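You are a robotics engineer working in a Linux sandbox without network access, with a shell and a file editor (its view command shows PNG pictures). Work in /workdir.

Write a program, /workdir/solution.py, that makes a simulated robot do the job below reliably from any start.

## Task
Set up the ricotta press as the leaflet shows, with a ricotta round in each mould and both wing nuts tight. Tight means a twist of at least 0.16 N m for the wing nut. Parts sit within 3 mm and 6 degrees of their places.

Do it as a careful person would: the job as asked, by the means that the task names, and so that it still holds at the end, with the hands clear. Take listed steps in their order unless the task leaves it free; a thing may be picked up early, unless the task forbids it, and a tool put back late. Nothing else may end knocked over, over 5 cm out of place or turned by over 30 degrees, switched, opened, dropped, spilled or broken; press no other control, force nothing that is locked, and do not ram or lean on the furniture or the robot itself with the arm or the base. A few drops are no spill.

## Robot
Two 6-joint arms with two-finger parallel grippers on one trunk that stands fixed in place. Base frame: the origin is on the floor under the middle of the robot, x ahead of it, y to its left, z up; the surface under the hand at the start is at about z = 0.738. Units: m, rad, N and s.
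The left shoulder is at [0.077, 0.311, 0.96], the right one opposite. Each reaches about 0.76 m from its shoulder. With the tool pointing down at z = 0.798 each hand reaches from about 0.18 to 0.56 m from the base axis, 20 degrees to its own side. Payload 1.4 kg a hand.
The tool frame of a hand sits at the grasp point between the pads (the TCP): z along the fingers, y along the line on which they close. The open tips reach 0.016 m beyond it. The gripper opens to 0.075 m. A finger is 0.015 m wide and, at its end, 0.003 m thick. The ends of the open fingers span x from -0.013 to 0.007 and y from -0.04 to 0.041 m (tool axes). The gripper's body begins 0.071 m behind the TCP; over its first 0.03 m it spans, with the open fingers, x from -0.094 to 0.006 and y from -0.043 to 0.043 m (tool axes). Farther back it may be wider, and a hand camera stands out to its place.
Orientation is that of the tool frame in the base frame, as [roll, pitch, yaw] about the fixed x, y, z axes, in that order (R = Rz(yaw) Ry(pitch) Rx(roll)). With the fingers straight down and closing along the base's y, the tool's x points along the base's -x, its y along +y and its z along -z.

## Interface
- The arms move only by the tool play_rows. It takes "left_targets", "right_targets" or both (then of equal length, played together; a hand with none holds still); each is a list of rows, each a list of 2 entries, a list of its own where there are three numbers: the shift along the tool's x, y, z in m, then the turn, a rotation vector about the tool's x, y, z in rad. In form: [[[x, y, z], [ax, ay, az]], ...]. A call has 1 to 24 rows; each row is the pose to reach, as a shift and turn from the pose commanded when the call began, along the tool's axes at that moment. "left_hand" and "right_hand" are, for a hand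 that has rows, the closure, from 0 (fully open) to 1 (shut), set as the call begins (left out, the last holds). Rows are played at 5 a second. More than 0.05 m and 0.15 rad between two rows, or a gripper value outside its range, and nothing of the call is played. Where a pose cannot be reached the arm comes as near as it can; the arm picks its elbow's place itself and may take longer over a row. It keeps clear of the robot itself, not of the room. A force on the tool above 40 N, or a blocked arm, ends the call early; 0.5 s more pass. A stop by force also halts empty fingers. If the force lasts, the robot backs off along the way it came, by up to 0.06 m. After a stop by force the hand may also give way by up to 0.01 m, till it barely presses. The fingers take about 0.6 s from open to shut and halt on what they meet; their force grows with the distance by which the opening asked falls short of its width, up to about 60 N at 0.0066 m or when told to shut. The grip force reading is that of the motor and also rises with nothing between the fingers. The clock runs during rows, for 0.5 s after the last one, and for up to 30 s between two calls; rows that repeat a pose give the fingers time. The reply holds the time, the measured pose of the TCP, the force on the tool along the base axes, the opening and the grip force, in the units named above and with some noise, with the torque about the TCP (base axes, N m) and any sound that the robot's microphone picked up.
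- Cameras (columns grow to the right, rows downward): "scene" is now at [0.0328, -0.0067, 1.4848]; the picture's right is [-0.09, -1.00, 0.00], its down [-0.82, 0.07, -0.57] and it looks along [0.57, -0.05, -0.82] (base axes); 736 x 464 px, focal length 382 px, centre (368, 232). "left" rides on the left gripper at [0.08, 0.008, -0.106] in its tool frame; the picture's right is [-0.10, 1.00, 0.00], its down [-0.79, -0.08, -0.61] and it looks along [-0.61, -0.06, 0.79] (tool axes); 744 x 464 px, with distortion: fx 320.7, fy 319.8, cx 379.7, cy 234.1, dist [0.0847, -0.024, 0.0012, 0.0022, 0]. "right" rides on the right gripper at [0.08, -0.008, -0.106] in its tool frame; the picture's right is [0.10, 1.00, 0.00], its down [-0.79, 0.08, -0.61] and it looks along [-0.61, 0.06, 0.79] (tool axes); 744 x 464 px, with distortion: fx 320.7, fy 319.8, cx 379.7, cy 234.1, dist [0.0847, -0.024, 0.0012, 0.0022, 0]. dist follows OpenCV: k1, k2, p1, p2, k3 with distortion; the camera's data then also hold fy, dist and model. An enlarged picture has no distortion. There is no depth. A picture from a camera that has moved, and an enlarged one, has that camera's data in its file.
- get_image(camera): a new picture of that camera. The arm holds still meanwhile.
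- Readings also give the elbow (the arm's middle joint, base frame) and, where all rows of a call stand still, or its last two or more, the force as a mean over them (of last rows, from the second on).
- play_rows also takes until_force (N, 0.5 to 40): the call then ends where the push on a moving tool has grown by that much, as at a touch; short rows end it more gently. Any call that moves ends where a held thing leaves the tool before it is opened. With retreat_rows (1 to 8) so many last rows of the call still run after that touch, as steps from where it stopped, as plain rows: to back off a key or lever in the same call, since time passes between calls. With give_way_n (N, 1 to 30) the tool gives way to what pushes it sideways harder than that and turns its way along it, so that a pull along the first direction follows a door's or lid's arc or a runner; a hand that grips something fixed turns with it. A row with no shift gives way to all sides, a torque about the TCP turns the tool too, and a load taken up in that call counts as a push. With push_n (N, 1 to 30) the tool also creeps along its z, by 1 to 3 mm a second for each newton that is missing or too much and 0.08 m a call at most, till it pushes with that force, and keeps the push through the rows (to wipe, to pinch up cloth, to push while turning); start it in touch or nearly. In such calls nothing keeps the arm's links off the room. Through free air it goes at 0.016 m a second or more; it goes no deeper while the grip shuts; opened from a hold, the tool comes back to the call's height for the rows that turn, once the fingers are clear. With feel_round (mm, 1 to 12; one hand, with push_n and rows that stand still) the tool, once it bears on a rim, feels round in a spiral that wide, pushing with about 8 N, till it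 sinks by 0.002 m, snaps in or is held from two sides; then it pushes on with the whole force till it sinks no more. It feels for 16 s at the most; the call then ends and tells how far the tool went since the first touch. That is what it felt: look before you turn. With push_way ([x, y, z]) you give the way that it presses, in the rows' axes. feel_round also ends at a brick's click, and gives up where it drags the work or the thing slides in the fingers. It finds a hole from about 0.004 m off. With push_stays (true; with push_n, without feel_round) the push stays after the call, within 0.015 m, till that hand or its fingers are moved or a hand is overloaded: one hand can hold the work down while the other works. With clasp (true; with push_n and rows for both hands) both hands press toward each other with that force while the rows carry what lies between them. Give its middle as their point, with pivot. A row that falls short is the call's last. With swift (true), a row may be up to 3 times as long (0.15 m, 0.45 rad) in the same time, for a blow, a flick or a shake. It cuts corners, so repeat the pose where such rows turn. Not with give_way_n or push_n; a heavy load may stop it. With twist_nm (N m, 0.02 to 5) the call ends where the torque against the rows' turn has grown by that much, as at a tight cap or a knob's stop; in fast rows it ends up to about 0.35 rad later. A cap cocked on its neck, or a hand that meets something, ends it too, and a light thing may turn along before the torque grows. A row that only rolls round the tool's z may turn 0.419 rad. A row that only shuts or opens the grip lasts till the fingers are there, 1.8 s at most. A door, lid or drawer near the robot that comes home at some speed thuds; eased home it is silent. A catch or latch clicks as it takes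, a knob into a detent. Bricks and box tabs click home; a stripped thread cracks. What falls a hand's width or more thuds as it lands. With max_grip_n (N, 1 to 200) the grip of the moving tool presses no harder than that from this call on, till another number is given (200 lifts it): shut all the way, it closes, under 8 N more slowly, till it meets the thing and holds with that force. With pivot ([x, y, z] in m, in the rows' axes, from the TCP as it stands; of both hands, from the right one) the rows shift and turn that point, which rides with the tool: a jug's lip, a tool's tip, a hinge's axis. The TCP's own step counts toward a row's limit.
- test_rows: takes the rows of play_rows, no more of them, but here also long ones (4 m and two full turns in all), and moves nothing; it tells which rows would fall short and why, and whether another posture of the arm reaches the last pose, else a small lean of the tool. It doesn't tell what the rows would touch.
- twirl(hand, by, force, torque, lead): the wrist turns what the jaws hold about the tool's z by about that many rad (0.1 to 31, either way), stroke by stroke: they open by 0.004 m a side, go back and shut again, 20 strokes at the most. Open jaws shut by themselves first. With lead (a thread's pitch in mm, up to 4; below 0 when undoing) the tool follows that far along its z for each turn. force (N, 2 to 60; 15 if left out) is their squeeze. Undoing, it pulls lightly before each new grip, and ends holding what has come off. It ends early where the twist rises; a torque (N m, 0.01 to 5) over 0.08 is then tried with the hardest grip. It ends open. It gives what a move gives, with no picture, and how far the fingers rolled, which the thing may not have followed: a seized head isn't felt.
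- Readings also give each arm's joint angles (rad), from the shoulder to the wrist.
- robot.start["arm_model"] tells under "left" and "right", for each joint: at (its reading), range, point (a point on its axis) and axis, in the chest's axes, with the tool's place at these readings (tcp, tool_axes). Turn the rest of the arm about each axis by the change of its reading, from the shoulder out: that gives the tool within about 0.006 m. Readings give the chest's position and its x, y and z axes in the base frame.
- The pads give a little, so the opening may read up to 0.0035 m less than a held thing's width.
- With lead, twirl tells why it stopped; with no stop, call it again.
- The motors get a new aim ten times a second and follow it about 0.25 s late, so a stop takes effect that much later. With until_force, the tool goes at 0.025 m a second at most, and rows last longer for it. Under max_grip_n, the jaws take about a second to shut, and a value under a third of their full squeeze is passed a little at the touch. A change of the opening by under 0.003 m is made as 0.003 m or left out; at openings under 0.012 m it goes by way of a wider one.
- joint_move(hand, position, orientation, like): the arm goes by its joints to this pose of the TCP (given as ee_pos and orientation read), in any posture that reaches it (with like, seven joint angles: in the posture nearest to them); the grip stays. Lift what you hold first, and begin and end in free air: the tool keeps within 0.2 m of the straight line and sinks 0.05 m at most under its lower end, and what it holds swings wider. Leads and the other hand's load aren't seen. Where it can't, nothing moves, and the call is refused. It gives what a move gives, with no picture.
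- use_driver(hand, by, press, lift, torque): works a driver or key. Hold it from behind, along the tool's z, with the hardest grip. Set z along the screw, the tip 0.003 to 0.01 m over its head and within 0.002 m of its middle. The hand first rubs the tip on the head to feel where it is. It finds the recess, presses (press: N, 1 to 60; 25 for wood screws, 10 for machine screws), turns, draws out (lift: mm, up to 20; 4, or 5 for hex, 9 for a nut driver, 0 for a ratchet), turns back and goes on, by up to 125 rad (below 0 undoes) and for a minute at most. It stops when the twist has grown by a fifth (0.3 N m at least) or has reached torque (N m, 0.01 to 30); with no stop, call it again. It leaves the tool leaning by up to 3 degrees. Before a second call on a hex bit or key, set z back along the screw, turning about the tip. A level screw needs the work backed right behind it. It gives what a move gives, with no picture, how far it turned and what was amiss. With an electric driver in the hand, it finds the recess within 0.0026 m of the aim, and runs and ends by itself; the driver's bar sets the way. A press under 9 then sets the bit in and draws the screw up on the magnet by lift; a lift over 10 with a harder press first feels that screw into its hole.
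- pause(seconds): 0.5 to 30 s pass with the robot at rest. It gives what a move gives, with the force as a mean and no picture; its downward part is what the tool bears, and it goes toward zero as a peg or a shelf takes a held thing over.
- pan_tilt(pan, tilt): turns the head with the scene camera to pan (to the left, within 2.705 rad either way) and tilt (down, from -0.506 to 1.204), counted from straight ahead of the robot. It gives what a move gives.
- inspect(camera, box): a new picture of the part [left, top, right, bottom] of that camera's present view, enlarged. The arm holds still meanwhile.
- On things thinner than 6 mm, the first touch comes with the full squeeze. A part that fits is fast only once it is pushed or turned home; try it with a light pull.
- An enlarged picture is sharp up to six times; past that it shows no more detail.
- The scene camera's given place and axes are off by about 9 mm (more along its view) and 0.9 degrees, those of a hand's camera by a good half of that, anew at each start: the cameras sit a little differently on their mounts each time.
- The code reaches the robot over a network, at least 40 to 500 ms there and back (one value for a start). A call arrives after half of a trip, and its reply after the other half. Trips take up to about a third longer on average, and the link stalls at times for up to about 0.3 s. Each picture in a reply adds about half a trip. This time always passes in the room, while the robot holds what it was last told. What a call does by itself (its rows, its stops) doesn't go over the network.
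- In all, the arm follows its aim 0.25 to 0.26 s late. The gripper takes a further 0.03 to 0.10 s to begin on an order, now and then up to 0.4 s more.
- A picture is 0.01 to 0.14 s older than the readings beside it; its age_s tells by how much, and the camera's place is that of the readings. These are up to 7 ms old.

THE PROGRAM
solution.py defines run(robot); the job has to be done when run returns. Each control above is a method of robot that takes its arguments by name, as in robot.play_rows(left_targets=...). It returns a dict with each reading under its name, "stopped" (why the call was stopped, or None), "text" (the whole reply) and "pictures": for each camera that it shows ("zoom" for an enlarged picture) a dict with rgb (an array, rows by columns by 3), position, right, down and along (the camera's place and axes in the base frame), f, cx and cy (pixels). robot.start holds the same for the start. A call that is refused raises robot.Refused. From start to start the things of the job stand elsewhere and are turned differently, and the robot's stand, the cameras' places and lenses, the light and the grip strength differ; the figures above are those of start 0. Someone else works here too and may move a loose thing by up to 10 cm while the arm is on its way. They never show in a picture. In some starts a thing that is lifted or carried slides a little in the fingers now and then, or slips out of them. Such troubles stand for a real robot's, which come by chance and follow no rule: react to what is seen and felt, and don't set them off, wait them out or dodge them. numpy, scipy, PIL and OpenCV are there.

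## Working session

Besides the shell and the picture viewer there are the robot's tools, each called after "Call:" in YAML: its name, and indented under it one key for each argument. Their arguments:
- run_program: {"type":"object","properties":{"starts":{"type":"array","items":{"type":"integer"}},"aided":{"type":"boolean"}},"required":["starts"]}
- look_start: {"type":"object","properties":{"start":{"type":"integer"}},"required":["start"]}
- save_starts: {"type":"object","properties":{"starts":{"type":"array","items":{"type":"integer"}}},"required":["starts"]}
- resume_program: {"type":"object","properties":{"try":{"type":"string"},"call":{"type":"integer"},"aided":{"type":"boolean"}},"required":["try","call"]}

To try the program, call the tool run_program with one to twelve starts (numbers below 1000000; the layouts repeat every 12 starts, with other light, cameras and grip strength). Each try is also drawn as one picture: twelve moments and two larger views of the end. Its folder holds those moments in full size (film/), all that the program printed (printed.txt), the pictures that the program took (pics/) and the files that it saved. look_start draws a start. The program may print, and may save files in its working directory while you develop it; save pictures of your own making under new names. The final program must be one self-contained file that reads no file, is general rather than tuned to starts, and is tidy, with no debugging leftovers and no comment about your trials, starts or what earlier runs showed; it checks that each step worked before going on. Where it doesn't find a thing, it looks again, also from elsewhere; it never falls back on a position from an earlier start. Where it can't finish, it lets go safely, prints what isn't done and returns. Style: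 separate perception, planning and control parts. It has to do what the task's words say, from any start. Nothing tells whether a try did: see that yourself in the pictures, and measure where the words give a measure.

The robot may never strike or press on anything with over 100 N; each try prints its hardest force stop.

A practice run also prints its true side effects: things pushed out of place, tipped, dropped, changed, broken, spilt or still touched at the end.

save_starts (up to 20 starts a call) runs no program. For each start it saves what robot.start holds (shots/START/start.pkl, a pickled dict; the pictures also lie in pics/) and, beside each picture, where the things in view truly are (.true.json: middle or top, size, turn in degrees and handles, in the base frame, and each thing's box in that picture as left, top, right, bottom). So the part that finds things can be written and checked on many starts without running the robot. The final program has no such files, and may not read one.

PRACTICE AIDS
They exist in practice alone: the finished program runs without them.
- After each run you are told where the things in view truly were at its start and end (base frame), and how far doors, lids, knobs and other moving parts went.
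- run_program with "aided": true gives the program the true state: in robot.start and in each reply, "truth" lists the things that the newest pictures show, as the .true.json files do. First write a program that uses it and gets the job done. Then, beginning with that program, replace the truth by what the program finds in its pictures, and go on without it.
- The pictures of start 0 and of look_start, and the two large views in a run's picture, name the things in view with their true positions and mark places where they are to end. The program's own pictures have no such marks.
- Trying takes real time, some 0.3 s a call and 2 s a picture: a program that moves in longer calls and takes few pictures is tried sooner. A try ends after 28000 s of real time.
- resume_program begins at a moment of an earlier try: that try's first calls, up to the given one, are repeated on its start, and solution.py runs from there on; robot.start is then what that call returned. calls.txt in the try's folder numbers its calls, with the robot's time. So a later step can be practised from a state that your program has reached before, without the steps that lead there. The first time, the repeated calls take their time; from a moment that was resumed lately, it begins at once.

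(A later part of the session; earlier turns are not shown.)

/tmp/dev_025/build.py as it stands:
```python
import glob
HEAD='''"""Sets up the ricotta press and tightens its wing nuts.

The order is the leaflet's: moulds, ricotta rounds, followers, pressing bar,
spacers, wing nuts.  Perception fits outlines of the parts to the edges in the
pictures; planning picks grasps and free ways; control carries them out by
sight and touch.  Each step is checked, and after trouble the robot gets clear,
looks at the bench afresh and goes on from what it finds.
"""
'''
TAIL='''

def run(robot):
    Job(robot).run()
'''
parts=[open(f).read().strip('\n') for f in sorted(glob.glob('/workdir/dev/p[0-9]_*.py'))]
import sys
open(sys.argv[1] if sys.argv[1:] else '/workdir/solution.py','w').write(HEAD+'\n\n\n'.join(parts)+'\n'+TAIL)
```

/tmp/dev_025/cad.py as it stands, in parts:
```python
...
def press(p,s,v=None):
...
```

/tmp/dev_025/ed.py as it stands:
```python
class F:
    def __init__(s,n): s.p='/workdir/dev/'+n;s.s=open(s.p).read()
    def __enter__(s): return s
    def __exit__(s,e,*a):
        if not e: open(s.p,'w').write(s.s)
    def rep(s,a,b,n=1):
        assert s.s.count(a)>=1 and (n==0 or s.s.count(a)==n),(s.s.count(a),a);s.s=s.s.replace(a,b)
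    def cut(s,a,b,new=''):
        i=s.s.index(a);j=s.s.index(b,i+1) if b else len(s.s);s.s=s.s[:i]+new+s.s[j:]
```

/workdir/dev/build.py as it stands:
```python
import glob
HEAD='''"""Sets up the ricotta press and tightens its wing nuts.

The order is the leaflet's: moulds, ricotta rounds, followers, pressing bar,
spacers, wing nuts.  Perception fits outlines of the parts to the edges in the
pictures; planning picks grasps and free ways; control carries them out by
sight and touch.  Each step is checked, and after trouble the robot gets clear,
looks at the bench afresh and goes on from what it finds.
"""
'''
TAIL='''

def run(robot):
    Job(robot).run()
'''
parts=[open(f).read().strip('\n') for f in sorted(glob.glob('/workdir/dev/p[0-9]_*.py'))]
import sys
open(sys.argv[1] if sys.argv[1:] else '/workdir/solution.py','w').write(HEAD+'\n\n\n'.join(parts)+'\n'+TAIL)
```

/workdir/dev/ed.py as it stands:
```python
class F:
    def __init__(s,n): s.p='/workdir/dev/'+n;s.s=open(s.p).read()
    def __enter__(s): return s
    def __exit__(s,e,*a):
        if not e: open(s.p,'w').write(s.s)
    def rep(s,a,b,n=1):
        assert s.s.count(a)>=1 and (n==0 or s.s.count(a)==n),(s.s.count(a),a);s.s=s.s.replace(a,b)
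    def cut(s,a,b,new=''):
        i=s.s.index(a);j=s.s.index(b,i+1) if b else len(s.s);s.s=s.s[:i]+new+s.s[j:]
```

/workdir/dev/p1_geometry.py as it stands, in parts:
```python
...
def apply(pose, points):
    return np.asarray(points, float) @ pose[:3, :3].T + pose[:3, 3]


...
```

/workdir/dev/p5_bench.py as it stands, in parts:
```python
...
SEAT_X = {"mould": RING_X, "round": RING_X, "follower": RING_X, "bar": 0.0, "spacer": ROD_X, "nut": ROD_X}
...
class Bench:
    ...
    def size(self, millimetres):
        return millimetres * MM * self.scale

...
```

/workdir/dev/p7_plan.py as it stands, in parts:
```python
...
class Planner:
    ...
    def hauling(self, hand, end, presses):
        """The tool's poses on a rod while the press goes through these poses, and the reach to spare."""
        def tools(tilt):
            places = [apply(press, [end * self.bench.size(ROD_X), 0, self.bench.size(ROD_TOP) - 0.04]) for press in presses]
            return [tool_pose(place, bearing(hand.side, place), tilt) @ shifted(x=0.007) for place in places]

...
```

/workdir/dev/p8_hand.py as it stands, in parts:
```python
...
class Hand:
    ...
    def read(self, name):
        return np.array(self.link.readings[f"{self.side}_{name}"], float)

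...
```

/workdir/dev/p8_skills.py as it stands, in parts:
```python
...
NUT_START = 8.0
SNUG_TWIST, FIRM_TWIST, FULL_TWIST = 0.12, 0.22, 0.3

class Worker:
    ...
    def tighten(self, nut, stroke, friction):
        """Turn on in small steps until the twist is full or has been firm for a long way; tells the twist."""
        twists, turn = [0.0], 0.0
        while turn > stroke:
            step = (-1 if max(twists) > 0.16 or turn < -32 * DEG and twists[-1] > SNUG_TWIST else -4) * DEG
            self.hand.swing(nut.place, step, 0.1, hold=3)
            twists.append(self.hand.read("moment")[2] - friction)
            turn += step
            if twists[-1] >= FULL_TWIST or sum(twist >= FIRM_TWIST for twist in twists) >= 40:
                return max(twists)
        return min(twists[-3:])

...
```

```bash
cd /workdir && grep TW runs/036_start221/dbg.txt | tr -s ' ' | cut -c1-120
```

```text
 25 TW -1 open hand 96.7 nut 95.0 press 83.0 Mz 0.03 F [-0.3 -0.2 -0.5] lag 0.0
 28 TW -1 shut hand 96.6 nut 95.0 press 83.0 Mz 0.03 F [-0.5 -1.2 -0.2] lag 0.1
 30 TW -1 undo hand 97.8 nut 95.0 press 83.0 Mz -0.23 F [0.1 1.3 1.3] lag 1.8
 32 TW -1 undo hand 100.6 nut 95.0 press 83.0 Mz -0.24 F [ 0.7 2.2 -0.8] lag 2.1
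 34 TW -1 undo hand 104.4 nut 95.0 press 83.0 Mz -0.12 F [ 0.9 1.8 -0.1] lag 1.3
 36 TW -1 undo hand 107.1 nut 95.0 press 83.0 Mz -0.16 F [0.9 1.9 2.3] lag 1.6
 38 TW -1 undo hand 110.0 nut 95.0 press 83.0 Mz -0.19 F [1.8 1.2 1. ] lag 1.6
 40 TW -1 undo hand 112.6 nut 96.0 press 83.0 Mz -0.28 F [1.8 1.9 1.4] lag 2.1
 42 TW -1 undo hand 115.3 nut 99.0 press 83.0 Mz -0.27 F [0.6 2.4 1.7] lag 2.4
 44 TW -1 undo hand 118.8 nut 102.0 press 83.0 Mz -0.22 F [1.4 1.9 2.5] lag 1.9
 46 TW -1 undo hand 121.9 nut 105.0 press 83.0 Mz -0.17 F [1.2 1.5 1.2] lag 1.8
 48 TW -1 undo hand 125.1 nut 108.0 press 83.0 Mz -0.16 F [0.2 2.5 1.8] lag 1.5
 50 TW -1 undo hand 128.5 nut 112.0 press 83.0 Mz -0.12 F [0.7 1.3 1.8] lag 1.2
 52 TW -1 undo hand 131.7 nut 115.0 press 83.0 Mz -0.1 F [0.3 0.7 1. ] lag 1.0
 54 TW -1 undo hand 134.4 nut 118.0 press 83.0 Mz -0.07 F [0.7 1.2 1.6] lag 1.3
 56 TW -1 undo hand 137.9 nut 121.0 press 83.0 Mz -0.08 F [1.1 1.3 1.4] lag 0.8
 58 TW -1 do hand 137.1 nut 120.0 press 83.0 Mz 0.07 F [ 0.9 1.2 -0.3] lag -0.5
 60 TW -1 do hand 135.4 nut 119.0 press 83.0 Mz 0.04 F [-0.9 0.1 1.5] lag -0.7
 62 TW -1 do hand 133.4 nut 117.0 press 83.0 Mz 0.05 F [-1. -0.6 -0.6] lag -0.7
 64 TW -1 do hand 131.8 nut 115.0 press 83.0 Mz 0.06 F [-2.2 -1.4 -0.1] lag -1.1
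 66 TW -1 do hand 129.5 nut 113.0 press 83.0 Mz 0.12 F [-2.5 -2.1 0.7] lag -0.8
 68 TW -1 do hand 127.8 nut 112.0 press 83.0 Mz 0.08 F [-1.6 -1.6 0.3] lag -1.1
 70 TW -1 do hand 125.7 nut 110.0 press 83.0 Mz 0.13 F [-1. -1.3 0.2] lag -1.1
 72 TW -1 do hand 124.1 nut 108.0 press 83.0 Mz 0.1 F [-1.9 -2.4 -0.7] lag -1.4
 74 TW -1 do hand 122.0 nut 106.0 press 83.0 Mz 0.15 F [-1.9 -2.1 0. ] lag -1.3
 76 TW -1 do hand 120.5 nut 105.0 press 83.0 Mz 0.17 F [-1.6 -1.8 1.2] lag -1.8
 78 TW -1 do hand 118.4 nut 103.0 press 83.0 Mz 0.22 F [-1.3 -1.5 -0.9] lag -1.7
 80 TW -1 do hand 116.7 nut 101.0 press 83.0 Mz 0.2 F [-1.3 -1.5 0.4] lag -2.0
 82 TW -1 do hand 114.9 nut 100.0 press 83.0 Mz 0.23 F [-1.2 -2. -0.4] lag -2.2
 84 TW -1 do hand 112.8 nut 98.0 press 83.0 Mz 0.21 F [-2. -1.5 -0.8] lag -2.2
 86 TW -1 do hand 111.1 nut 96.0 press 83.0 Mz 0.25 F [-1.8 -2.2 0.1] lag -2.4
 88 TW -1 do hand 108.9 nut 94.0 press 83.0 Mz 0.31 F [-1.8 -1.8 -0.1] lag -2.3
 90 TW -1 do hand 107.0 nut 93.0 press 83.0 Mz 0.32 F [-1.2 -2.6 0.7] lag -2.4
 92 TW -1 do hand 105.0 nut 91.0 press 83.0 Mz 0.27 F [-2.5 -1.7 -0.8] lag -2.4
 94 TW -1 do hand 103.5 nut 91.0 press 83.0 Mz 0.34 F [-1.2 -2.3 -0.3] lag -2.9
 96 TW -1 do hand 101.7 nut 91.0 press 83.0 Mz 0.38 F [-3.1 -2.2 0.6] lag -3.0
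 98 TW -1 do hand 99.8 nut 91.0 press 83.0 Mz 0.4 F [-2.2 -3. 0.5] lag -3.1
 100 TW -1 do hand 97.8 nut 91.0 press 83.0 Mz 0.35 F [-2.1 -2.2 -0.7] lag -3.1
 102 TW -1 do hand 95.7 nut 91.0 press 83.0 Mz 0.37 F [-1.8 -1.4 0.9] lag -3.1
 104 TW -1 do hand 93.8 nut 91.0 press 83.0 Mz 0.29 F [-3. -1.5 0.4] lag -3.2
 106 TW -1 do hand 91.6 nut 91.0 press 83.0 Mz 0.29 F [-2.7 -1.9 0. ] lag -2.9
 108 TW -1 do hand 89.0 nut 91.0 press 83.0 Mz 0.22 F [-1.8 -1.4 1.5] lag -2.4
 110 TW -1 do hand 86.9 nut 91.0 press 83.0 Mz 0.21 F [-1.9 -1.8 -0.9] lag -2.2
 112 TW -1 do hand 84.4 nut 91.0 press 83.0 Mz 0.17 F [-1.9 -1.5 0. ] lag -1.8
 114 TW -1 do hand 82.4 nut 91.0 press 83.0 Mz 0.16 F [-1.1 -0.7 -0.2] lag -1.7
 116 TW -1 do hand 80.3 nut 91.0 press 83.0 Mz 0.12 F [-2.2 -1.7 -0.7] lag -1.6
 118 TW -1 do hand 78.4 nut 91.0 press 83.0 Mz 0.15 F [-1.7 0.5 -0.6] lag -1.7
 120 TW -1 do hand 76.6 nut 91.0 press 83.0 Mz 0.2 F [-1.3 -1. -0.4] lag -2.0
 122 TW -1 do hand 75.4 nut 91.0 press 83.0 Mz 0.27 F [-1.8 -1. -0.1] lag -2.8
 124 TW -1 do hand 73.6 nut 91.0 press 83.0 Mz 0.33 F [-3. -1.3 -0.7] lag -2.9
 126 TW -1 do hand 72.1 nut 91.0 press 83.0 Mz 0.35 F [-1.5 -1.7 0.7] lag -3.4
 128 TW -1 do hand 71.1 nut 91.0 press 83.0 Mz 0.69 F [-2.5 -1.2 -0.6] lag -4.4
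 131 TW -1 open hand 71.5 nut 91.0 press 83.0 Mz 0.03 F [-1.6 -0.7 -1.4] lag -0.4
 144 TW 1 open hand -68.5 nut 113.0 press 83.0 Mz -0.04 F [ 0.3 0.8 -0.4] lag 0.0
 147 TW 1 shut hand -68.4 nut 112.0 press 83.0 Mz -0.01 F [ 1.1 -0.6 1.5] lag -0.1
 149 TW 1 undo hand -67.6 nut 113.0 press 83.0 Mz -0.23 F [0.9 0.1 1.1] lag 2.1
 151 TW 1 undo hand -64.7 nut 113.0 press 83.0 Mz -0.24 F [-1.9 3.2 1.2] lag 2.2
 153 TW 1 undo hand -61.3 nut 113.0 press 83.0 Mz -0.24 F [-1.3 1.5 0.2] lag 1.8
 155 TW 1 undo hand -58.2 nut 113.0 press 83.0 Mz -0.13 F [-2.6 1.9 -0.1] lag 1.7
 157 TW 1 undo hand -55.3 nut 113.0 press 83.0 Mz -0.17 F [-2.4 1.7 0.7] lag 1.8
 159 TW 1 undo hand -52.8 nut 113.0 press 83.0 Mz -0.22 F [-1.7 2.6 0.8] lag 2.3
 161 TW 1 undo hand -49.8 nut 114.0 press 83.0 Mz -0.27 F [-2.7 2.4 0.3] lag 2.3
 163 TW 1 undo hand -46.9 nut 117.0 press 83.0 Mz -0.27 F [-2.3 2.5 0.6] lag 2.4
 165 TW 1 undo hand -44.1 nut 119.0 press 83.0 Mz -0.3 F [-1.5 2.2 -0.2] lag 2.6
 167 TW 1 undo hand -40.9 nut 122.0 press 83.0 Mz -0.23 F [-1.8 1.1 0.2] lag 2.4
 169 TW 1 undo hand -37.4 nut 126.0 press 83.0 Mz -0.2 F [-1.6 1.5 0. ] lag 1.9
 171 TW 1 undo hand -34.4 nut 129.0 press 83.0 Mz -0.25 F [-0.1 0.6 0.6] lag 1.9
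 173 TW 1 undo hand -31.3 nut 132.0 press 83.0 Mz -0.13 F [0. 0.2 2.2] lag 1.8
 175 TW 1 undo hand -27.6 nut 135.0 press 83.0 Mz -0.14 F [-0.6 -0.1 2.3] lag 1.2
 177 TW 1 do hand -28.0 nut 135.0 press 83.0 Mz 0.03 F [-2. 0.9 0.4] lag -0.5
 179 TW 1 do hand -29.6 nut 134.0 press 83.0 Mz 0.06 F [-0.8 -0.7 0.1] lag -0.9
 181 TW 1 do hand -31.1 nut 133.0 press 83.0 Mz 0.12 F [-0.9 -0.1 0.7] lag -1.4
 183 TW 1 do hand -33.1 nut 131.0 press 83.0 Mz 0.15 F [-0.2 -0.3 -0.1] lag -1.4
 185 TW 1 do hand -34.7 nut 129.0 press 83.0 Mz 0.12 F [-1.2 0.1 -0.5] lag -1.8
 187 TW 1 do hand -36.7 nut 127.0 press 83.0 Mz 0.19 F [ 0.4 -1.1 -0.1] lag -1.8
 189 TW 1 do hand -38.4 nut 126.0 press 83.0 Mz 0.16 F [-0.1 0. 0.2] lag -2.1
 191 TW 1 do hand -40.4 nut 124.0 press 83.0 Mz 0.22 F [-0.2 -1.9 0.8] lag -2.1
 193 TW 1 do hand -42.2 nut 123.0 press 83.0 Mz 0.19 F [ 0. -0.4 -0.4] lag -2.3
 195 TW 1 do hand -44.0 nut 121.0 press 83.0 Mz 0.24 F [-2.8 0.4 -0.6] lag -2.5
 197 TW 1 do hand -45.9 nut 120.0 press 83.0 Mz 0.3 F [ 2.1 -1.6 -0.1] lag -2.6
 199 TW 1 do hand -48.1 nut 118.0 press 83.0 Mz 0.26 F [ 0.8 -1.4 1. ] lag -2.4
 201 TW 1 do hand -50.1 nut 116.0 press 83.0 Mz 0.27 F [ 1. -2. 2.2] lag -2.5
 203 TW 1 do hand -52.0 nut 114.0 press 83.0 Mz 0.26 F [ 1.5 -2.5 3.2] lag -2.6
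 205 TW 1 do hand -53.9 nut 112.0 press 83.0 Mz 0.3 F [ 0. -1. 1.1] lag -2.6
 207 TW 1 do hand -55.4 nut 112.0 press 83.0 Mz 0.36 F [-0.1 -0.5 0.6] lag -3.1
 209 TW 1 do hand -57.3 nut 112.0 press 83.0 Mz 0.4 F [ 0.4 -0.7 0.3] lag -3.2
 211 TW 1 do hand -59.1 nut 112.0 press 83.0 Mz 0.41 F [-1. -0.1 -1.2] lag -3.5
 213 TW 1 do hand -61.5 nut 112.0 press 83.0 Mz 0.42 F [ 0.8 -1.5 0.6] lag -3.1
 215 TW 1 do hand -63.6 nut 112.0 press 83.0 Mz 0.33 F [ 0.5 -0.8 0.8] lag -2.9
 217 TW 1 do hand -66.0 nut 112.0 press 83.0 Mz 0.27 F [ 2.1 -3.2 1.9] lag -2.5
 219 TW 1 do hand -68.2 nut 112.0 press 83.0 Mz 0.27 F [ 2.5 -2.2 1.6] lag -2.3
 221 TW 1 do hand -70.0 nut 112.0 press 83.0 Mz 0.25 F [ 1.1 -1.3 0.5] lag -2.5
 223 TW 1 do hand -72.9 nut 112.0 press 83.0 Mz 0.15 F [ 2.5 -3.7 3.4] lag -1.7
 225 TW 1 do hand -74.9 nut 112.0 press 83.0 Mz 0.13 F [ 2.1 -2.2 2.3] lag -1.7
 227 TW 1 do hand -76.9 nut 112.0 press 83.0 Mz 0.17 F [ 2.5 -2.1 2. ] lag -1.7
 229 TW 1 do hand -79.1 nut 112.0 press 83.0 Mz 0.11 F [ 1.7 -1.9 1.6] lag -1.4
 231 TW 1 do hand -81.0 nut 112.0 press 83.0 Mz 0.18 F [ 2.2 -3.5 2.7] lag -1.5
 233 TW 1 do hand -82.5 nut 112.0 press 82.0 Mz 0.21 F [ 1.3 -1.9 1.6] lag -2.0
 235 TW 1 do hand -84.1 nut 112.0 press 82.0 Mz 0.32 F [ 1.4 -2.7 3. ] lag -2.4
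 237 TW 1 do hand -85.7 nut 112.0 press 82.0 Mz 0.37 F [ 1.8 -2.5 3. ] lag -2.8
 239 TW 1 do hand -87.2 nut 112.0 press 82.0 Mz 0.4 F [ 1.3 -3.1 3.8] lag -3.3
 241 TW 1 do hand -89.1 nut 112.0 press 82.0 Mz 0.44 F [ 1.4 -3.5 3.1] lag -3.5
 243 TW 1 do hand -89.7 nut 112.0 press 82.0 Mz 0.7 F [ 1.2 -2.3 2.4] lag -4.8
 246 TW 1 open hand -89.6 nut 112.0 press 82.0 Mz -0.01 F [ 0.2 -0.8 0.4] lag -0.2
```

```bash
cd /workdir/dev && python3 - <<'E'
from ed import F
with F('p8_skills.py') as f:
    f.rep('SNUG_TWIST, FIRM_TWIST, FULL_TWIST = 0.12, 0.22, 0.3','SNUG_TWIST, FIRM_TWIST, FULL_TWIST, MOST_TWIST = 0.12, 0.22, 0.3, 0.38')
    f.rep('''"""Turn on in small steps until the twist is full or has been firm for a long way; tells the twist."""''',
          '''"""Turn on in small steps, a little beyond a full twist or a long way at a firm one; tells the twist."""''')
    f.rep('''            if twists[-1] >= FULL_TWIST or sum(twist >= FIRM_TWIST for twist in twists) >= 40:
''','''            if (twists[-1] >= MOST_TWIST or max(twists[:-8], default=0) >= FULL_TWIST
                    or sum(twist >= FIRM_TWIST for twist in twists) >= 40):
''')
E
cd .. && python3 dev/build.py && awk 'length>120 {print FILENAME": "FNR": "$0}' solution.py; python3 - <<'E'
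import ast,re,collections
src=open('/workdir/solution.py').read();t=ast.parse(src)
names=collections.Counter(re.findall(r'[A-Za-z_]\w*',src))
defs=[n.name for n in ast.walk(t) if isinstance(n,(ast.FunctionDef,ast.ClassDef))]
consts=[x.id for n in ast.walk(t) if isinstance(n,ast.Assign) for tg in n.targets for x in ast.walk(tg) if isinstance(x,ast.Name) and x.id.isupper()]
loads=collections.Counter([n.id for n in ast.walk(t) if isinstance(n,ast.Name) and isinstance(n.ctx,ast.Load)]+[n.attr for n in ast.walk(t) if isinstance(n,ast.Attribute) and isinstance(n.ctx,ast.Load)])
print('unused',[d for d in defs+consts if not loads[d] and not d.startswith('__')])
for f in ast.walk(t):
    if isinstance(f,ast.FunctionDef):
        l={n.id for n in ast.walk(f) if isinstance(n,ast.Name) and isinstance(n.ctx,ast.Load)}
        u=[a.arg for a in f.args.args if a.arg not in l and a.arg!='self']+[n.id for n in ast.walk(f) if isinstance(n,ast.Name) and isinstance(n.ctx,ast.Store) and n.id not in l and n.id!='_']
        if u: print(f.name,u)
print([n.attr for n in ast.walk(t) if isinstance(n,ast.Attribute) and isinstance(n.ctx,ast.Store) and not loads[n.attr]])
E
grep -n -E "open\(|pickle|truth|import |print\(|#" solution.py | grep -v -- "-----"
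```

```text
solution.py: 742:         return apply(self.press.pose, self.size(np.array([end * SEAT_X[kind], 0, RING_TOP if kind == "mould" else ROD_TOP])))
solution.py: 1407:             places = [apply(press, [end * self.bench.size(ROD_X), 0, self.bench.size(ROD_TOP) - 0.04]) for press in presses]
unused []
[]
9:from contextlib import suppress
11:import cv2
12:import numpy as np
13:from scipy.sparse.csgraph import dijkstra
14:from scipy.spatial import ConvexHull, KDTree
15:from scipy.spatial.transform import Rotation
18:# Geometry.  Poses are 4 x 4 matrices; lengths are in metres, angles in radians.
276:# The robot: kinematics and the room that a hand takes up
357:# Perception: fitting shapes to the edges in pictures
607:# Perception: the shapes of the parts.  Sizes are in millimetres at scale 1.
696:# Perception: what is where on the bench
1027:# Perception: the camera on a hand
1174:# Planning: grasps and ways that are within reach and clear of everything
1618:# Control: one arm with its gripper
1777:# Control: what one arm does with the help of its camera
1794:    # Getting about
1848:    # Looking
1916:    # Taking
1958:    # Putting
2081:    # Screwing
2151:    # Hauling
2185:# The job
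2358:                    print(f"Trouble while standing down: {trouble}.")
2364:            print("Not done: " + ", ".join([*undone, f"{len(ENDS) - len(self.twists)} x nut not tight."]))
2366:            print("Done: the press is set up; twists on the nuts {:.2f} and {:.2f} N m.".format(*self.twists.values()))
2375:                    print(f"Trouble: {trouble}.")
```

```bash
cd /workdir/dev && python3 - <<'E'
from ed import F
with F('p5_bench.py') as f:
    f.rep('''        return apply(self.press.pose, self.size(np.array([end * SEAT_X[kind], 0, RING_TOP if kind == "mould" else ROD_TOP])))''',
'''        height = RING_TOP if kind == "mould" else ROD_TOP
        return apply(self.press.pose, self.size(np.array([end * SEAT_X[kind], 0, height])))''')
with F('p7_plan.py') as f:
    f.rep('''        def tools(tilt):
            places = [apply(press, [end * self.bench.size(ROD_X), 0, self.bench.size(ROD_TOP) - 0.04]) for press in presses]
''','''        places = [apply(press, [end * self.bench.size(ROD_X), 0, self.bench.size(ROD_TOP) - 0.04]) for press in presses]

        def tools(tilt):
''')
with F('p9_job.py') as f:
    f.rep('''print("Done: the press is set up; twists on the nuts {:.2f} and {:.2f} N m.".format(*self.twists.values()))''',
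          '''print("Done: the press is set up; nuts turned with {:.2f} and {:.2f} N m.".format(*self.twists.values()))''')
E
cd .. && python3 dev/build.py && awk 'length>120' solution.py; python3 -c "import solution" && cp solution.py dev/cand_037.py; rm -rf __pycache__
```

```text
(no output)
```

Call:
run_program:
  starts: [222,223,224,225,226,227,228,229,230,231,232,233]

```text
start 222: the program ran to its end; ended at 2089 s after 1106 calls; force stops 0; side effects: none; picture: runs/037_start222/film.png
truly, at the start (base frame, m): press base middle [0.493, -0.075, 0.827], turned -102.0 degrees; cheese mould middle [0.623, 0.221, 0.771], turned -94.0 degrees; ricotta round middle [0.528, 0.228, 0.763], turned -94.0 degrees; wooden follower middle [0.433, 0.234, 0.766], turned -94.0 degrees; rod spacer middle [0.505, -0.389, 0.75], turned -92.0 degrees; cheese mould middle [0.616, 0.129, 0.771], turned -94.0 degrees; ricotta round middle [0.521, 0.135, 0.763], turned -94.0 degrees; wooden follower middle [0.426, 0.142, 0.766], turned -94.0 degrees; rod spacer middle [0.569, -0.391, 0.75], turned -92.0 degrees; pressing bar middle [0.473, -0.326, 0.748], turned -2.0 degrees; wing nut middle [0.436, -0.386, 0.751], turned -92.0 degrees; wing nut middle [0.372, -0.384, 0.751], turned -92.0 degrees; press bar tray middle [0.472, -0.359, 0.742], turned -92.0 degrees; curd tray middle [0.525, 0.182, 0.742], turned -94.0 degrees
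truly, at the end (base frame, m): press base middle [0.381, -0.068, 0.827], turned -93.0 degrees; cheese mould middle [0.39, -0.026, 0.794], turned -29.0 degrees; wooden follower middle [0.39, -0.026, 0.839], turned -124.0 degrees; rod spacer middle [0.394, 0.037, 0.893], turned -63.0 degrees; cheese mould middle [0.387, -0.111, 0.794], turned -152.0 degrees; ricotta round middle [0.386, -0.109, 0.79], turned -156.0 degrees; wooden follower middle [0.386, -0.11, 0.839], turned -144.0 degrees; rod spacer middle [0.382, -0.173, 0.893], turned -59.0 degrees; pressing bar middle [0.389, -0.068, 0.874], turned 87.0 degrees; wing nut middle [0.383, -0.173, 0.916], turned -69.0 degrees; wing nut middle [0.394, 0.037, 0.916], turned -60.0 degrees; press bar tray middle [0.474, -0.36, 0.742], turned -92.0 degrees
Trouble: the round is not where it was.
Done: the press is set up; nuts turned with 0.40 and 0.41 N m.

start 223: the program ran to its end; ended at 2260 s after 1214 calls; force stops 0; side effects: none; picture: runs/037_start223/film.png
truly, at the start (base frame, m): press base middle [0.447, -0.099, 0.825], turned 166.0 degrees; cheese mould middle [0.572, 0.218, 0.768], turned -92.0 degrees; ricotta round middle [0.477, 0.221, 0.76], turned -92.0 degrees; wooden follower middle [0.383, 0.225, 0.763], turned -92.0 degrees; rod spacer middle [0.456, -0.381, 0.747], turned -90.0 degrees; cheese mould middle [0.569, 0.13, 0.768], turned -92.0 degrees; ricotta round middle [0.474, 0.134, 0.76], turned -92.0 degrees; wooden follower middle [0.38, 0.137, 0.763], turned -92.0 degrees; rod spacer middle [0.523, -0.381, 0.747], turned -90.0 degrees; pressing bar middle [0.42, -0.313, 0.745], turned 0.0 degrees; wing nut middle [0.384, -0.381, 0.748], turned -90.0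 degrees; wing nut middle [0.317, -0.382, 0.748], turned -90.0 degrees; curd tray middle [0.476, 0.177, 0.738], turned -92.0 degrees; press bar tray middle [0.42, -0.35, 0.739], turned -90.0 degrees
truly, at the end (base frame, m): press base middle [0.32, -0.081, 0.825], turned -95.0 degrees; cheese mould middle [0.332, -0.039, 0.792], turned -25.0 degrees; ricotta round middle [0.326, -0.125, 0.787], turned 165.0 degrees; wooden follower middle [0.333, -0.039, 0.837], turned -129.0 degrees; rod spacer middle [0.336, 0.024, 0.891], turned -33.0 degrees; cheese mould middle [0.325, -0.124, 0.792], turned -177.0 degrees; ricotta round middle [0.333, -0.041, 0.787], turned -129.0 degrees; wooden follower middle [0.325, -0.123, 0.837], turned -83.0 degrees; rod spacer middle [0.318, -0.186, 0.891], turned -59.0 degrees; pressing bar middle [0.328, -0.081, 0.872], turned 85.0 degrees; wing nut middle [0.319, -0.187, 0.914], turned 86.0 degrees; wing nut middle [0.337, 0.024, 0.914], turned 112.0 degrees; press bar tray middle [0.424, -0.349, 0.739], turned -90.0 degrees
Trouble: the mould is not where it was.
Done: the press is set up; nuts turned with 0.51 and 0.42 N m.

start 224: the program ran to its end; ended at 1731 s after 937 calls; force stops 0; side effects: none; picture: runs/037_start224/film.png
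truly, at the start (base frame, m): press base middle [0.488, -0.076, 0.839], turned 92.0 degrees; cheese mould middle [0.613, 0.244, 0.782], turned -95.0 degrees; ricotta round middle [0.521, 0.251, 0.774], turned -95.0 degrees; wooden follower middle [0.429, 0.258, 0.777], turned -95.0 degrees; rod spacer middle [0.484, -0.383, 0.762], turned -86.0 degrees; cheese mould middle [0.605, 0.147, 0.782], turned -95.0 degrees; ricotta round middle [0.513, 0.154, 0.774], turned -95.0 degrees; wooden follower middle [0.421, 0.161, 0.777], turned -95.0 degrees; rod spacer middle [0.549, -0.378, 0.762], turned -86.0 degrees; pressing bar middle [0.444, -0.324, 0.76], turned 4.0 degrees; wing nut middle [0.414, -0.388, 0.763], turned -86.0 degrees; wing nut middle [0.349, -0.392, 0.763], turned -86.0 degrees; press bar tray middle [0.447, -0.357, 0.753], turned -86.0 degrees; curd tray middle [0.517, 0.202, 0.753], turned -95.0 degrees
truly, at the end (base frame, m): press base middle [0.379, -0.058, 0.839], turned 80.0 degrees; cheese mould middle [0.364, -0.098, 0.806], turned -175.0 degrees; wooden follower middle [0.365, -0.098, 0.851], turned -155.0 degrees; rod spacer middle [0.391, 0.047, 0.904], turned -24.0 degrees; cheese mould middle [0.379, -0.015, 0.806], turned -35.0 degrees; ricotta round middle [0.363, -0.096, 0.801], turned -154.0 degrees; wooden follower middle [0.38, -0.016, 0.851], turned -126.0 degrees; rod spacer middle [0.353, -0.159, 0.904], turned -49.0 degrees; pressing bar middle [0.372, -0.056, 0.885], turned 80.0 degrees; wing nut middle [0.353, -0.16, 0.927], turned -83.0 degrees; wing nut middle [0.391, 0.047, 0.927], turned -64.0 degrees; press bar tray middle [0.446, -0.357, 0.753], turned -86.0 degrees
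Done: the press is set up; nuts turned with 0.40 and 0.46 N m.

start 225: the program ran to its end; ended at 1913 s after 923 calls; force stops 0; side effects: none; picture: runs/037_start225/film.png
truly, at the start (base frame, m): press base middle [0.482, -0.056, 0.842], turned -96.0 degrees; cheese mould middle [0.574, 0.279, 0.785], turned -91.0 degrees; ricotta round middle [0.475, 0.282, 0.777], turned -91.0 degrees; wooden follower middle [0.376, 0.284, 0.78], turned -91.0 degrees; rod spacer middle [0.509, -0.331, 0.764], turned -98.0 degrees; cheese mould middle [0.572, 0.187, 0.785], turned -91.0 degrees; ricotta round middle [0.473, 0.189, 0.777], turned -91.0 degrees; wooden follower middle [0.374, 0.191, 0.78], turned -91.0 degrees; rod spacer middle [0.572, -0.34, 0.764], turned -98.0 degrees; pressing bar middle [0.483, -0.263, 0.762], turned -8.0 degrees; wing nut middle [0.44, -0.322, 0.765], turned -98.0 degrees; wing nut middle [0.376, -0.313, 0.765], turned -98.0 degrees; press bar tray middle [0.478, -0.297, 0.756], turned -98.0 degrees; curd tray middle [0.474, 0.235, 0.755], turned -91.0 degrees
truly, at the end (base frame, m): press base middle [0.372, -0.018, 0.842], turned -89.0 degrees; cheese mould middle [0.38, 0.024, 0.809], turned -153.0 degrees; wooden follower middle [0.382, -0.06, 0.854], turned -152.0 degrees; rod spacer middle [0.378, 0.087, 0.908], turned -58.0 degrees; cheese mould middle [0.381, -0.06, 0.809], turned -150.0 degrees; ricotta round middle [0.38, 0.024, 0.805], turned -117.0 degrees; wooden follower middle [0.379, 0.024, 0.854], turned -119.0 degrees; rod spacer middle [0.382, -0.124, 0.908], turned -106.0 degrees; pressing bar middle [0.38, -0.017, 0.889], turned 91.0 degrees; wing nut middle [0.381, -0.123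, 0.931], turned 75.0 degrees; wing nut middle [0.378, 0.088, 0.931], turned 96.0 degrees; press bar tray middle [0.478, -0.297, 0.756], turned -98.0 degrees; curd tray middle [0.474, 0.235, 0.755], turned -91.0 degrees
Done: the press is set up; nuts turned with 0.43 and 0.42 N m.

start 226: the program ran to its end; ended at 1697 s after 879 calls; force stops 0; side effects: none; picture: runs/037_start226/film.png
truly, at the start (base frame, m): press base middle [0.471, 0.014, 0.818], turned -62.0 degrees; cheese mould middle [0.525, 0.372, 0.766], turned -86.0 degrees; ricotta round middle [0.434, 0.366, 0.758], turned -86.0 degrees; wooden follower middle [0.343, 0.359, 0.761], turned -86.0 degrees; rod spacer middle [0.522, -0.281, 0.746], turned -89.0 degrees; cheese mould middle [0.532, 0.276, 0.766], turned -86.0 degrees; ricotta round middle [0.441, 0.27, 0.758], turned -86.0 degrees; wooden follower middle [0.35, 0.263, 0.761], turned -86.0 degrees; rod spacer middle [0.59, -0.279, 0.746], turned -89.0 degrees; pressing bar middle [0.483, -0.217, 0.744], turned 1.0 degrees; wing nut middle [0.448, -0.282, 0.747], turned -89.0 degrees; wing nut middle [0.379, -0.284, 0.747], turned -89.0 degrees; curd tray middle [0.438, 0.318, 0.739], turned -86.0 degrees; press bar tray middle [0.484, -0.252, 0.738], turned -89.0 degrees
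truly, at the end (base frame, m): press base middle [0.402, 0.0, 0.818], turned -96.0 degrees; cheese mould middle [0.413, 0.038, 0.787], turned 78.0 degrees; wooden follower middle [0.412, 0.038, 0.829], turned -140.0 degrees; rod spacer middle [0.418, 0.097, 0.879], turned -39.0 degrees; cheese mould middle [0.406, -0.04, 0.787], turned 33.0 degrees; ricotta round middle [0.407, -0.04, 0.783], turned -145.0 degrees; wooden follower middle [0.406, -0.04, 0.829], turned -132.0 degrees; rod spacer middle [0.4, -0.098, 0.879], turned -56.0 degrees; pressing bar middle [0.409, 0.0, 0.862], turned 84.0 degrees; wing nut middle [0.419, 0.097, 0.901], turned 94.0 degrees; wing nut middle [0.4, -0.098, 0.901], turned 78.0 degrees; curd tray middle [0.438, 0.318, 0.739], turned -86.0 degrees
Done: the press is set up; nuts turned with 0.43 and 0.46 N m.

start 227: the program ran to its end; ended at 1826 s after 982 calls; force stops 0; side effects: none; picture: runs/037_start227/film.png
truly, at the start (base frame, m): press base middle [0.566, -0.177, 0.833], turned -102.0 degrees; cheese mould middle [0.608, 0.15, 0.775], turned -107.0 degrees; ricotta round middle [0.516, 0.177, 0.766], turned -107.0 degrees; wooden follower middle [0.424, 0.205, 0.769], turned -107.0 degrees; rod spacer middle [0.485, -0.447, 0.753], turned -94.0 degrees; cheese mould middle [0.583, 0.065, 0.775], turned -107.0 degrees; ricotta round middle [0.491, 0.093, 0.766], turned -107.0 degrees; wooden follower middle [0.399, 0.121, 0.769], turned -107.0 degrees; rod spacer middle [0.545, -0.452, 0.753], turned -94.0 degrees; pressing bar middle [0.458, -0.38, 0.751], turned -4.0 degrees; wing nut middle [0.421, -0.442, 0.754], turned -94.0 degrees; wing nut middle [0.361, -0.438, 0.754],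 turned -94.0 degrees; press bar tray middle [0.455, -0.415, 0.744], turned -94.0 degrees; curd tray middle [0.503, 0.135, 0.744], turned -107.0 degrees
truly, at the end (base frame, m): press base middle [0.351, -0.105, 0.833], turned -91.0 degrees; cheese mould middle [0.358, -0.147, 0.799], turned -135.0 degrees; ricotta round middle [0.359, -0.146, 0.795], turned -159.0 degrees; wooden follower middle [0.359, -0.061, 0.845], turned -141.0 degrees; rod spacer middle [0.358, -0.212, 0.9], turned -74.0 degrees; cheese mould middle [0.36, -0.062, 0.799], turned -75.0 degrees; ricotta round middle [0.359, -0.061, 0.795], turned -128.0 degrees; wooden follower middle [0.359, -0.146, 0.845], turned -94.0 degrees; rod spacer middle [0.361, 0.003, 0.9], turned -31.0 degrees; pressing bar middle [0.359, -0.104, 0.881], turned 89.0 degrees; wing nut middle [0.358, -0.212, 0.923], turned -167.0 degrees; wing nut middle [0.36, 0.003, 0.923], turned -143.0 degrees; press bar tray middle [0.462, -0.414, 0.744], turned -94.0 degrees
Trouble: the right arm stopped in row 4 (right hand): the held thing left the tool; the commanded pose is now the measured one.
Done: the press is set up; nuts turned with 0.41 and 0.43 N m.

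start 228: the program ran to its end; ended at 1828 s after 990 calls; force stops 0; side effects: none; picture: runs/037_start228/film.png
truly, at the start (base frame, m): press base middle [0.494, -0.077, 0.819], turned 61.0 degrees; cheese mould middle [0.64, 0.278, 0.77], turned -85.0 degrees; ricotta round middle [0.544, 0.269, 0.762], turned -85.0 degrees; wooden follower middle [0.448, 0.26, 0.765], turned -85.0 degrees; rod spacer middle [0.513, -0.392, 0.751], turned -99.0 degrees; cheese mould middle [0.648, 0.193, 0.77], turned -85.0 degrees; ricotta round middle [0.552, 0.184, 0.762], turned -85.0 degrees; wooden follower middle [0.455, 0.175, 0.765], turned -85.0 degrees; rod spacer middle [0.576, -0.402, 0.751], turned -99.0 degrees; pressing bar middle [0.489, -0.322, 0.75], turned -9.0 degrees; wing nut middle [0.445, -0.381, 0.752], turned -99.0 degrees; wing nut middle [0.381, -0.372, 0.752], turned -99.0 degrees; press bar tray middle [0.483, -0.357, 0.744], turned -99.0 degrees; curd tray middle [0.548, 0.227, 0.744], turned -85.0 degrees
truly, at the end (base frame, m): press base middle [0.414, -0.01, 0.819], turned 86.0 degrees; cheese mould middle [0.411, 0.027, 0.79], turned -26.0 degrees; wooden follower middle [0.412, 0.027, 0.829], turned -133.0 degrees; rod spacer middle [0.402, -0.101, 0.876], turned 180.0 degrees; cheese mould middle [0.405, -0.046, 0.79], turned -147.0 degrees; ricotta round middle [0.407, -0.046, 0.786], turned -131.0 degrees; wooden follower middle [0.405, -0.045, 0.829], turned -136.0 degrees; rod spacer middle [0.415, 0.082, 0.876], turned -35.0 degrees; pressing bar middle [0.408, -0.009, 0.86], turned 86.0 degrees; wing nut middle [0.401, -0.102, 0.896], turned 178.0 degrees; wing nut middle [0.414, 0.083, 0.896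], turned -168.0 degrees; press bar tray middle [0.485, -0.356, 0.744], turned -99.0 degrees
Done: the press is set up; nuts turned with 0.41 and 0.42 N m.

start 229: the program ran to its end; ended at 1858 s after 973 calls; force stops 0; side effects: none; picture: runs/037_start229/film.png
truly, at the start (base frame, m): press base middle [0.501, 0.029, 0.833], turned -78.0 degrees; cheese mould middle [0.606, 0.34, 0.777], turned -90.0 degrees; ricotta round middle [0.507, 0.34, 0.768], turned -90.0 degrees; wooden follower middle [0.408, 0.34, 0.772], turned -90.0 degrees; rod spacer middle [0.499, -0.281, 0.755], turned -106.0 degrees; cheese mould middle [0.606, 0.247, 0.777], turned -90.0 degrees; ricotta round middle [0.507, 0.247, 0.768], turned -90.0 degrees; wooden follower middle [0.408, 0.247, 0.772], turned -90.0 degrees; rod spacer middle [0.563, -0.299, 0.755], turned -106.0 degrees; pressing bar middle [0.481, -0.21, 0.753], turned -16.0 degrees; wing nut middle [0.43, -0.261, 0.757], turned -106.0 degrees; wing nut middle [0.366, -0.242, 0.757], turned -106.0 degrees; curd tray middle [0.507, 0.293, 0.747], turned -90.0 degrees; press bar tray middle [0.472, -0.243, 0.747], turned -106.0 degrees
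truly, at the end (base frame, m): press base middle [0.371, 0.014, 0.833], turned -94.0 degrees; cheese mould middle [0.376, -0.029, 0.8], turned -165.0 degrees; ricotta round middle [0.382, 0.057, 0.796], turned -124.0 degrees; wooden follower middle [0.377, -0.029, 0.845], turned -57.0 degrees; rod spacer middle [0.371, -0.091, 0.899], turned -111.0 degrees; cheese mould middle [0.382, 0.055, 0.8], turned -43.0 degrees; ricotta round middle [0.377, -0.028, 0.796], turned -43.0 degrees; wooden follower middle [0.381, 0.055, 0.845], turned -127.0 degrees; rod spacer middle [0.386, 0.118, 0.899], turned -39.0 degrees; pressing bar middle [0.379, 0.014, 0.88], turned 86.0 degrees; wing nut middle [0.371, -0.091, 0.922], turned 48.0 degrees; wing nut middle [0.386, 0.119, 0.922], turned 15.0 degrees; curd tray middle [0.507, 0.293, 0.747], turned -90.0 degrees; press bar tray middle [0.471, -0.243, 0.747], turned -106.0 degrees
Trouble: the left arm stopped in row 11 (left hand): the held thing left the tool; the commanded pose is now the measured one.
Done: the press is set up; nuts turned with 0.44 and 0.48 N m.

start 230: the program ran to its end; ended at 1879 s after 906 calls; force stops 0; side effects: none; picture: runs/037_start230/film.png
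truly, at the start (base frame, m): press base middle [0.535, -0.015, 0.839], turned 149.0 degrees; cheese mould middle [0.667, 0.278, 0.782], turned -110.0 degrees; ricotta round middle [0.573, 0.313, 0.773], turned -110.0 degrees; wooden follower middle [0.479, 0.348, 0.776], turned -110.0 degrees; rod spacer middle [0.558, -0.307, 0.76], turned -86.0 degrees; cheese mould middle [0.637, 0.197, 0.782], turned -110.0 degrees; ricotta round middle [0.543, 0.232, 0.773], turned -110.0 degrees; wooden follower middle [0.449, 0.267, 0.776], turned -110.0 degrees; rod spacer middle [0.622, -0.302, 0.76], turned -86.0 degrees; pressing bar middle [0.518, -0.242, 0.758], turned 4.0 degrees; wing nut middle [0.488, -0.311, 0.761], turned -86.0 degrees; wing nut middle [0.424, -0.316, 0.761], turned -86.0 degrees; curd tray middle [0.558, 0.273, 0.752], turned -110.0 degrees; press bar tray middle [0.521, -0.278, 0.752], turned -86.0 degrees
truly, at the end (base frame, m): press base middle [0.407, -0.012, 0.839], turned 87.0 degrees; cheese mould middle [0.398, -0.054, 0.805], turned -112.0 degrees; ricotta round middle [0.404, 0.029, 0.801], turned -170.0 degrees; wooden follower middle [0.399, -0.053, 0.851], turned -171.0 degrees; rod spacer middle [0.395, -0.117, 0.905], turned -61.0 degrees; cheese mould middle [0.403, 0.03, 0.805], turned -45.0 degrees; ricotta round middle [0.397, -0.052, 0.801], turned -156.0 degrees; wooden follower middle [0.403, 0.03, 0.851], turned -145.0 degrees; rod spacer middle [0.406, 0.095, 0.905], turned -36.0 degrees; pressing bar middle [0.4, -0.011, 0.886], turned 87.0 degrees; wing nut middle [0.405, 0.094, 0.928], turned -169.0 degrees; wing nut middle [0.395, -0.118, 0.928], turned 170.0 degrees; press bar tray middle [0.521, -0.278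, 0.752], turned -86.0 degrees
Done: the press is set up; nuts turned with 0.45 and 0.43 N m.

start 231: the program ran to its end; ended at 1882 s after 916 calls; force stops 0; side effects: none; picture: runs/037_start231/film.png
truly, at the start (base frame, m): press base middle [0.453, 0.01, 0.836], turned 71.0 degrees; cheese mould middle [0.581, 0.341, 0.778], turned -103.0 degrees; ricotta round middle [0.491, 0.362, 0.77], turned -103.0 degrees; wooden follower middle [0.401, 0.382, 0.773], turned -103.0 degrees; rod spacer middle [0.474, -0.283, 0.757], turned -102.0 degrees; cheese mould middle [0.562, 0.254, 0.778], turned -103.0 degrees; ricotta round middle [0.471, 0.274, 0.77], turned -103.0 degrees; wooden follower middle [0.381, 0.295, 0.773], turned -103.0 degrees; rod spacer middle [0.542, -0.298, 0.757], turned -102.0 degrees; pressing bar middle [0.451, -0.214, 0.755], turned -12.0 degrees; wing nut middle [0.401, -0.267, 0.758], turned -102.0 degrees; wing nut middle [0.334, -0.252, 0.758], turned -102.0 degrees; press bar tray middle [0.444, -0.247, 0.748], turned -102.0 degrees; curd tray middle [0.481, 0.318, 0.748], turned -103.0 degrees
truly, at the end (base frame, m): press base middle [0.386, 0.022, 0.836], turned 101.0 degrees; cheese mould middle [0.387, -0.022, 0.802], turned -161.0 degrees; ricotta round middle [0.372, 0.061, 0.798], turned -154.0 degrees; wooden follower middle [0.371, 0.062, 0.848], turned -156.0 degrees; rod spacer middle [0.398, -0.084, 0.903], turned -72.0 degrees; cheese mould middle [0.37, 0.062, 0.802], turned -163.0 degrees; wooden follower middle [0.387, -0.022, 0.848], turned -154.0 degrees; rod spacer middle [0.357, 0.126, 0.903], turned -12.0 degrees; pressing bar middle [0.378, 0.02, 0.883], turned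 101.0 degrees; wing nut middle [0.399, -0.085, 0.926], turned 51.0 degrees; wing nut middle [0.358, 0.125, 0.926], turned -33.0 degrees; curd tray middle [0.481, 0.318, 0.748], turned -103.0 degrees; press bar tray middle [0.444, -0.247, 0.748], turned -102.0 degrees
Done: the press is set up; nuts turned with 0.44 and 0.42 N m.

start 232: the program ran to its end; ended at 2123 s after 1079 calls; force stops 0; side effects: none; picture: runs/037_start232/film.png
truly, at the start (base frame, m): press base middle [0.509, 0.125, 0.836], turned -51.0 degrees; cheese mould middle [0.58, 0.46, 0.783], turned -99.0 degrees; ricotta round middle [0.49, 0.475, 0.774], turned -99.0 degrees; wooden follower middle [0.4, 0.489, 0.777], turned -99.0 degrees; rod spacer middle [0.579, -0.171, 0.762], turned -84.0 degrees; cheese mould middle [0.564, 0.367, 0.783], turned -99.0 degrees; ricotta round middle [0.475, 0.382, 0.774], turned -99.0 degrees; wooden follower middle [0.385, 0.397, 0.777], turned -99.0 degrees; rod spacer middle [0.647, -0.164, 0.762], turned -84.0 degrees; pressing bar middle [0.536, -0.107, 0.76], turned 6.0 degrees; wing nut middle [0.505, -0.178, 0.763], turned -84.0 degrees; wing nut middle [0.437, -0.185, 0.763], turned -84.0 degrees; curd tray middle [0.482, 0.428, 0.754], turned -99.0 degrees; press bar tray middle [0.539, -0.143, 0.754], turned -84.0 degrees
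truly, at the end (base frame, m): press base middle [0.385, 0.081, 0.836], turned -85.0 degrees; cheese mould middle [0.396, 0.042, 0.805], turned -137.0 degrees; ricotta round middle [0.387, 0.122, 0.801], turned -143.0 degrees; wooden follower middle [0.389, 0.121, 0.848], turned -160.0 degrees; rod spacer middle [0.4, -0.018, 0.899], turned -66.0 degrees; cheese mould middle [0.389, 0.122, 0.805], turned -160.0 degrees; ricotta round middle [0.394, 0.042, 0.801], turned -77.0 degrees; wooden follower middle [0.396, 0.041, 0.848], turned -86.0 degrees; rod spacer middle [0.384, 0.182, 0.899], turned -71.0 degrees; pressing bar middle [0.392, 0.082, 0.881], turned 94.0 degrees; wing nut middle [0.401, -0.018, 0.921], turned -76.0 degrees; wing nut middle [0.383, 0.182, 0.921], turned -149.0 degrees; curd tray middle [0.482, 0.428, 0.754], turned -99.0 degrees
Done: the press is set up; nuts turned with 0.46 and 0.42 N m.

start 233: the program ran to its end; ended at 1877 s after 928 calls; force stops 0; side effects: none; picture: runs/037_start233/film.png
truly, at the start (base frame, m): press base middle [0.471, 0.001, 0.816], turned 20.0 degrees; cheese mould middle [0.628, 0.295, 0.765], turned -90.0 degrees; ricotta round middle [0.536, 0.295, 0.757], turned -90.0 degrees; wooden follower middle [0.445, 0.294, 0.76], turned -90.0 degrees; rod spacer middle [0.502, -0.299, 0.746], turned -90.0 degrees; cheese mould middle [0.628, 0.196, 0.765], turned -90.0 degrees; ricotta round middle [0.536, 0.196, 0.757], turned -90.0 degrees; wooden follower middle [0.445, 0.196, 0.76], turned -90.0 degrees; rod spacer middle [0.567, -0.298, 0.746], turned -90.0 degrees; pressing bar middle [0.466, -0.237, 0.744], turned 0.0 degrees; wing nut middle [0.432, -0.299, 0.747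], turned -90.0 degrees; wing nut middle [0.367, -0.299, 0.747], turned -90.0 degrees; press bar tray middle [0.467, -0.27, 0.738], turned -90.0 degrees
truly, at the end (base frame, m): press base middle [0.401, 0.009, 0.816], turned 91.0 degrees; cheese mould middle [0.394, 0.048, 0.786], turned -51.0 degrees; wooden follower middle [0.394, 0.048, 0.827], turned -128.0 degrees; rod spacer middle [0.395, -0.087, 0.876], turned -58.0 degrees; cheese mould middle [0.394, -0.029, 0.786], turned -145.0 degrees; ricotta round middle [0.394, 0.048, 0.782], turned -129.0 degrees; wooden follower middle [0.395, -0.029, 0.827], turned -22.0 degrees; rod spacer middle [0.393, 0.105, 0.876], turned -38.0 degrees; pressing bar middle [0.394, 0.009, 0.859], turned 91.0 degrees; wing nut middle [0.393, 0.105, 0.897], turned 61.0 degrees; wing nut middle [0.395, -0.087, 0.897], turned 92.0 degrees; press bar tray middle [0.467, -0.27, 0.738], turned -90.0 degrees
Done: the press is set up; nuts turned with 0.41 and 0.42 N m.
```

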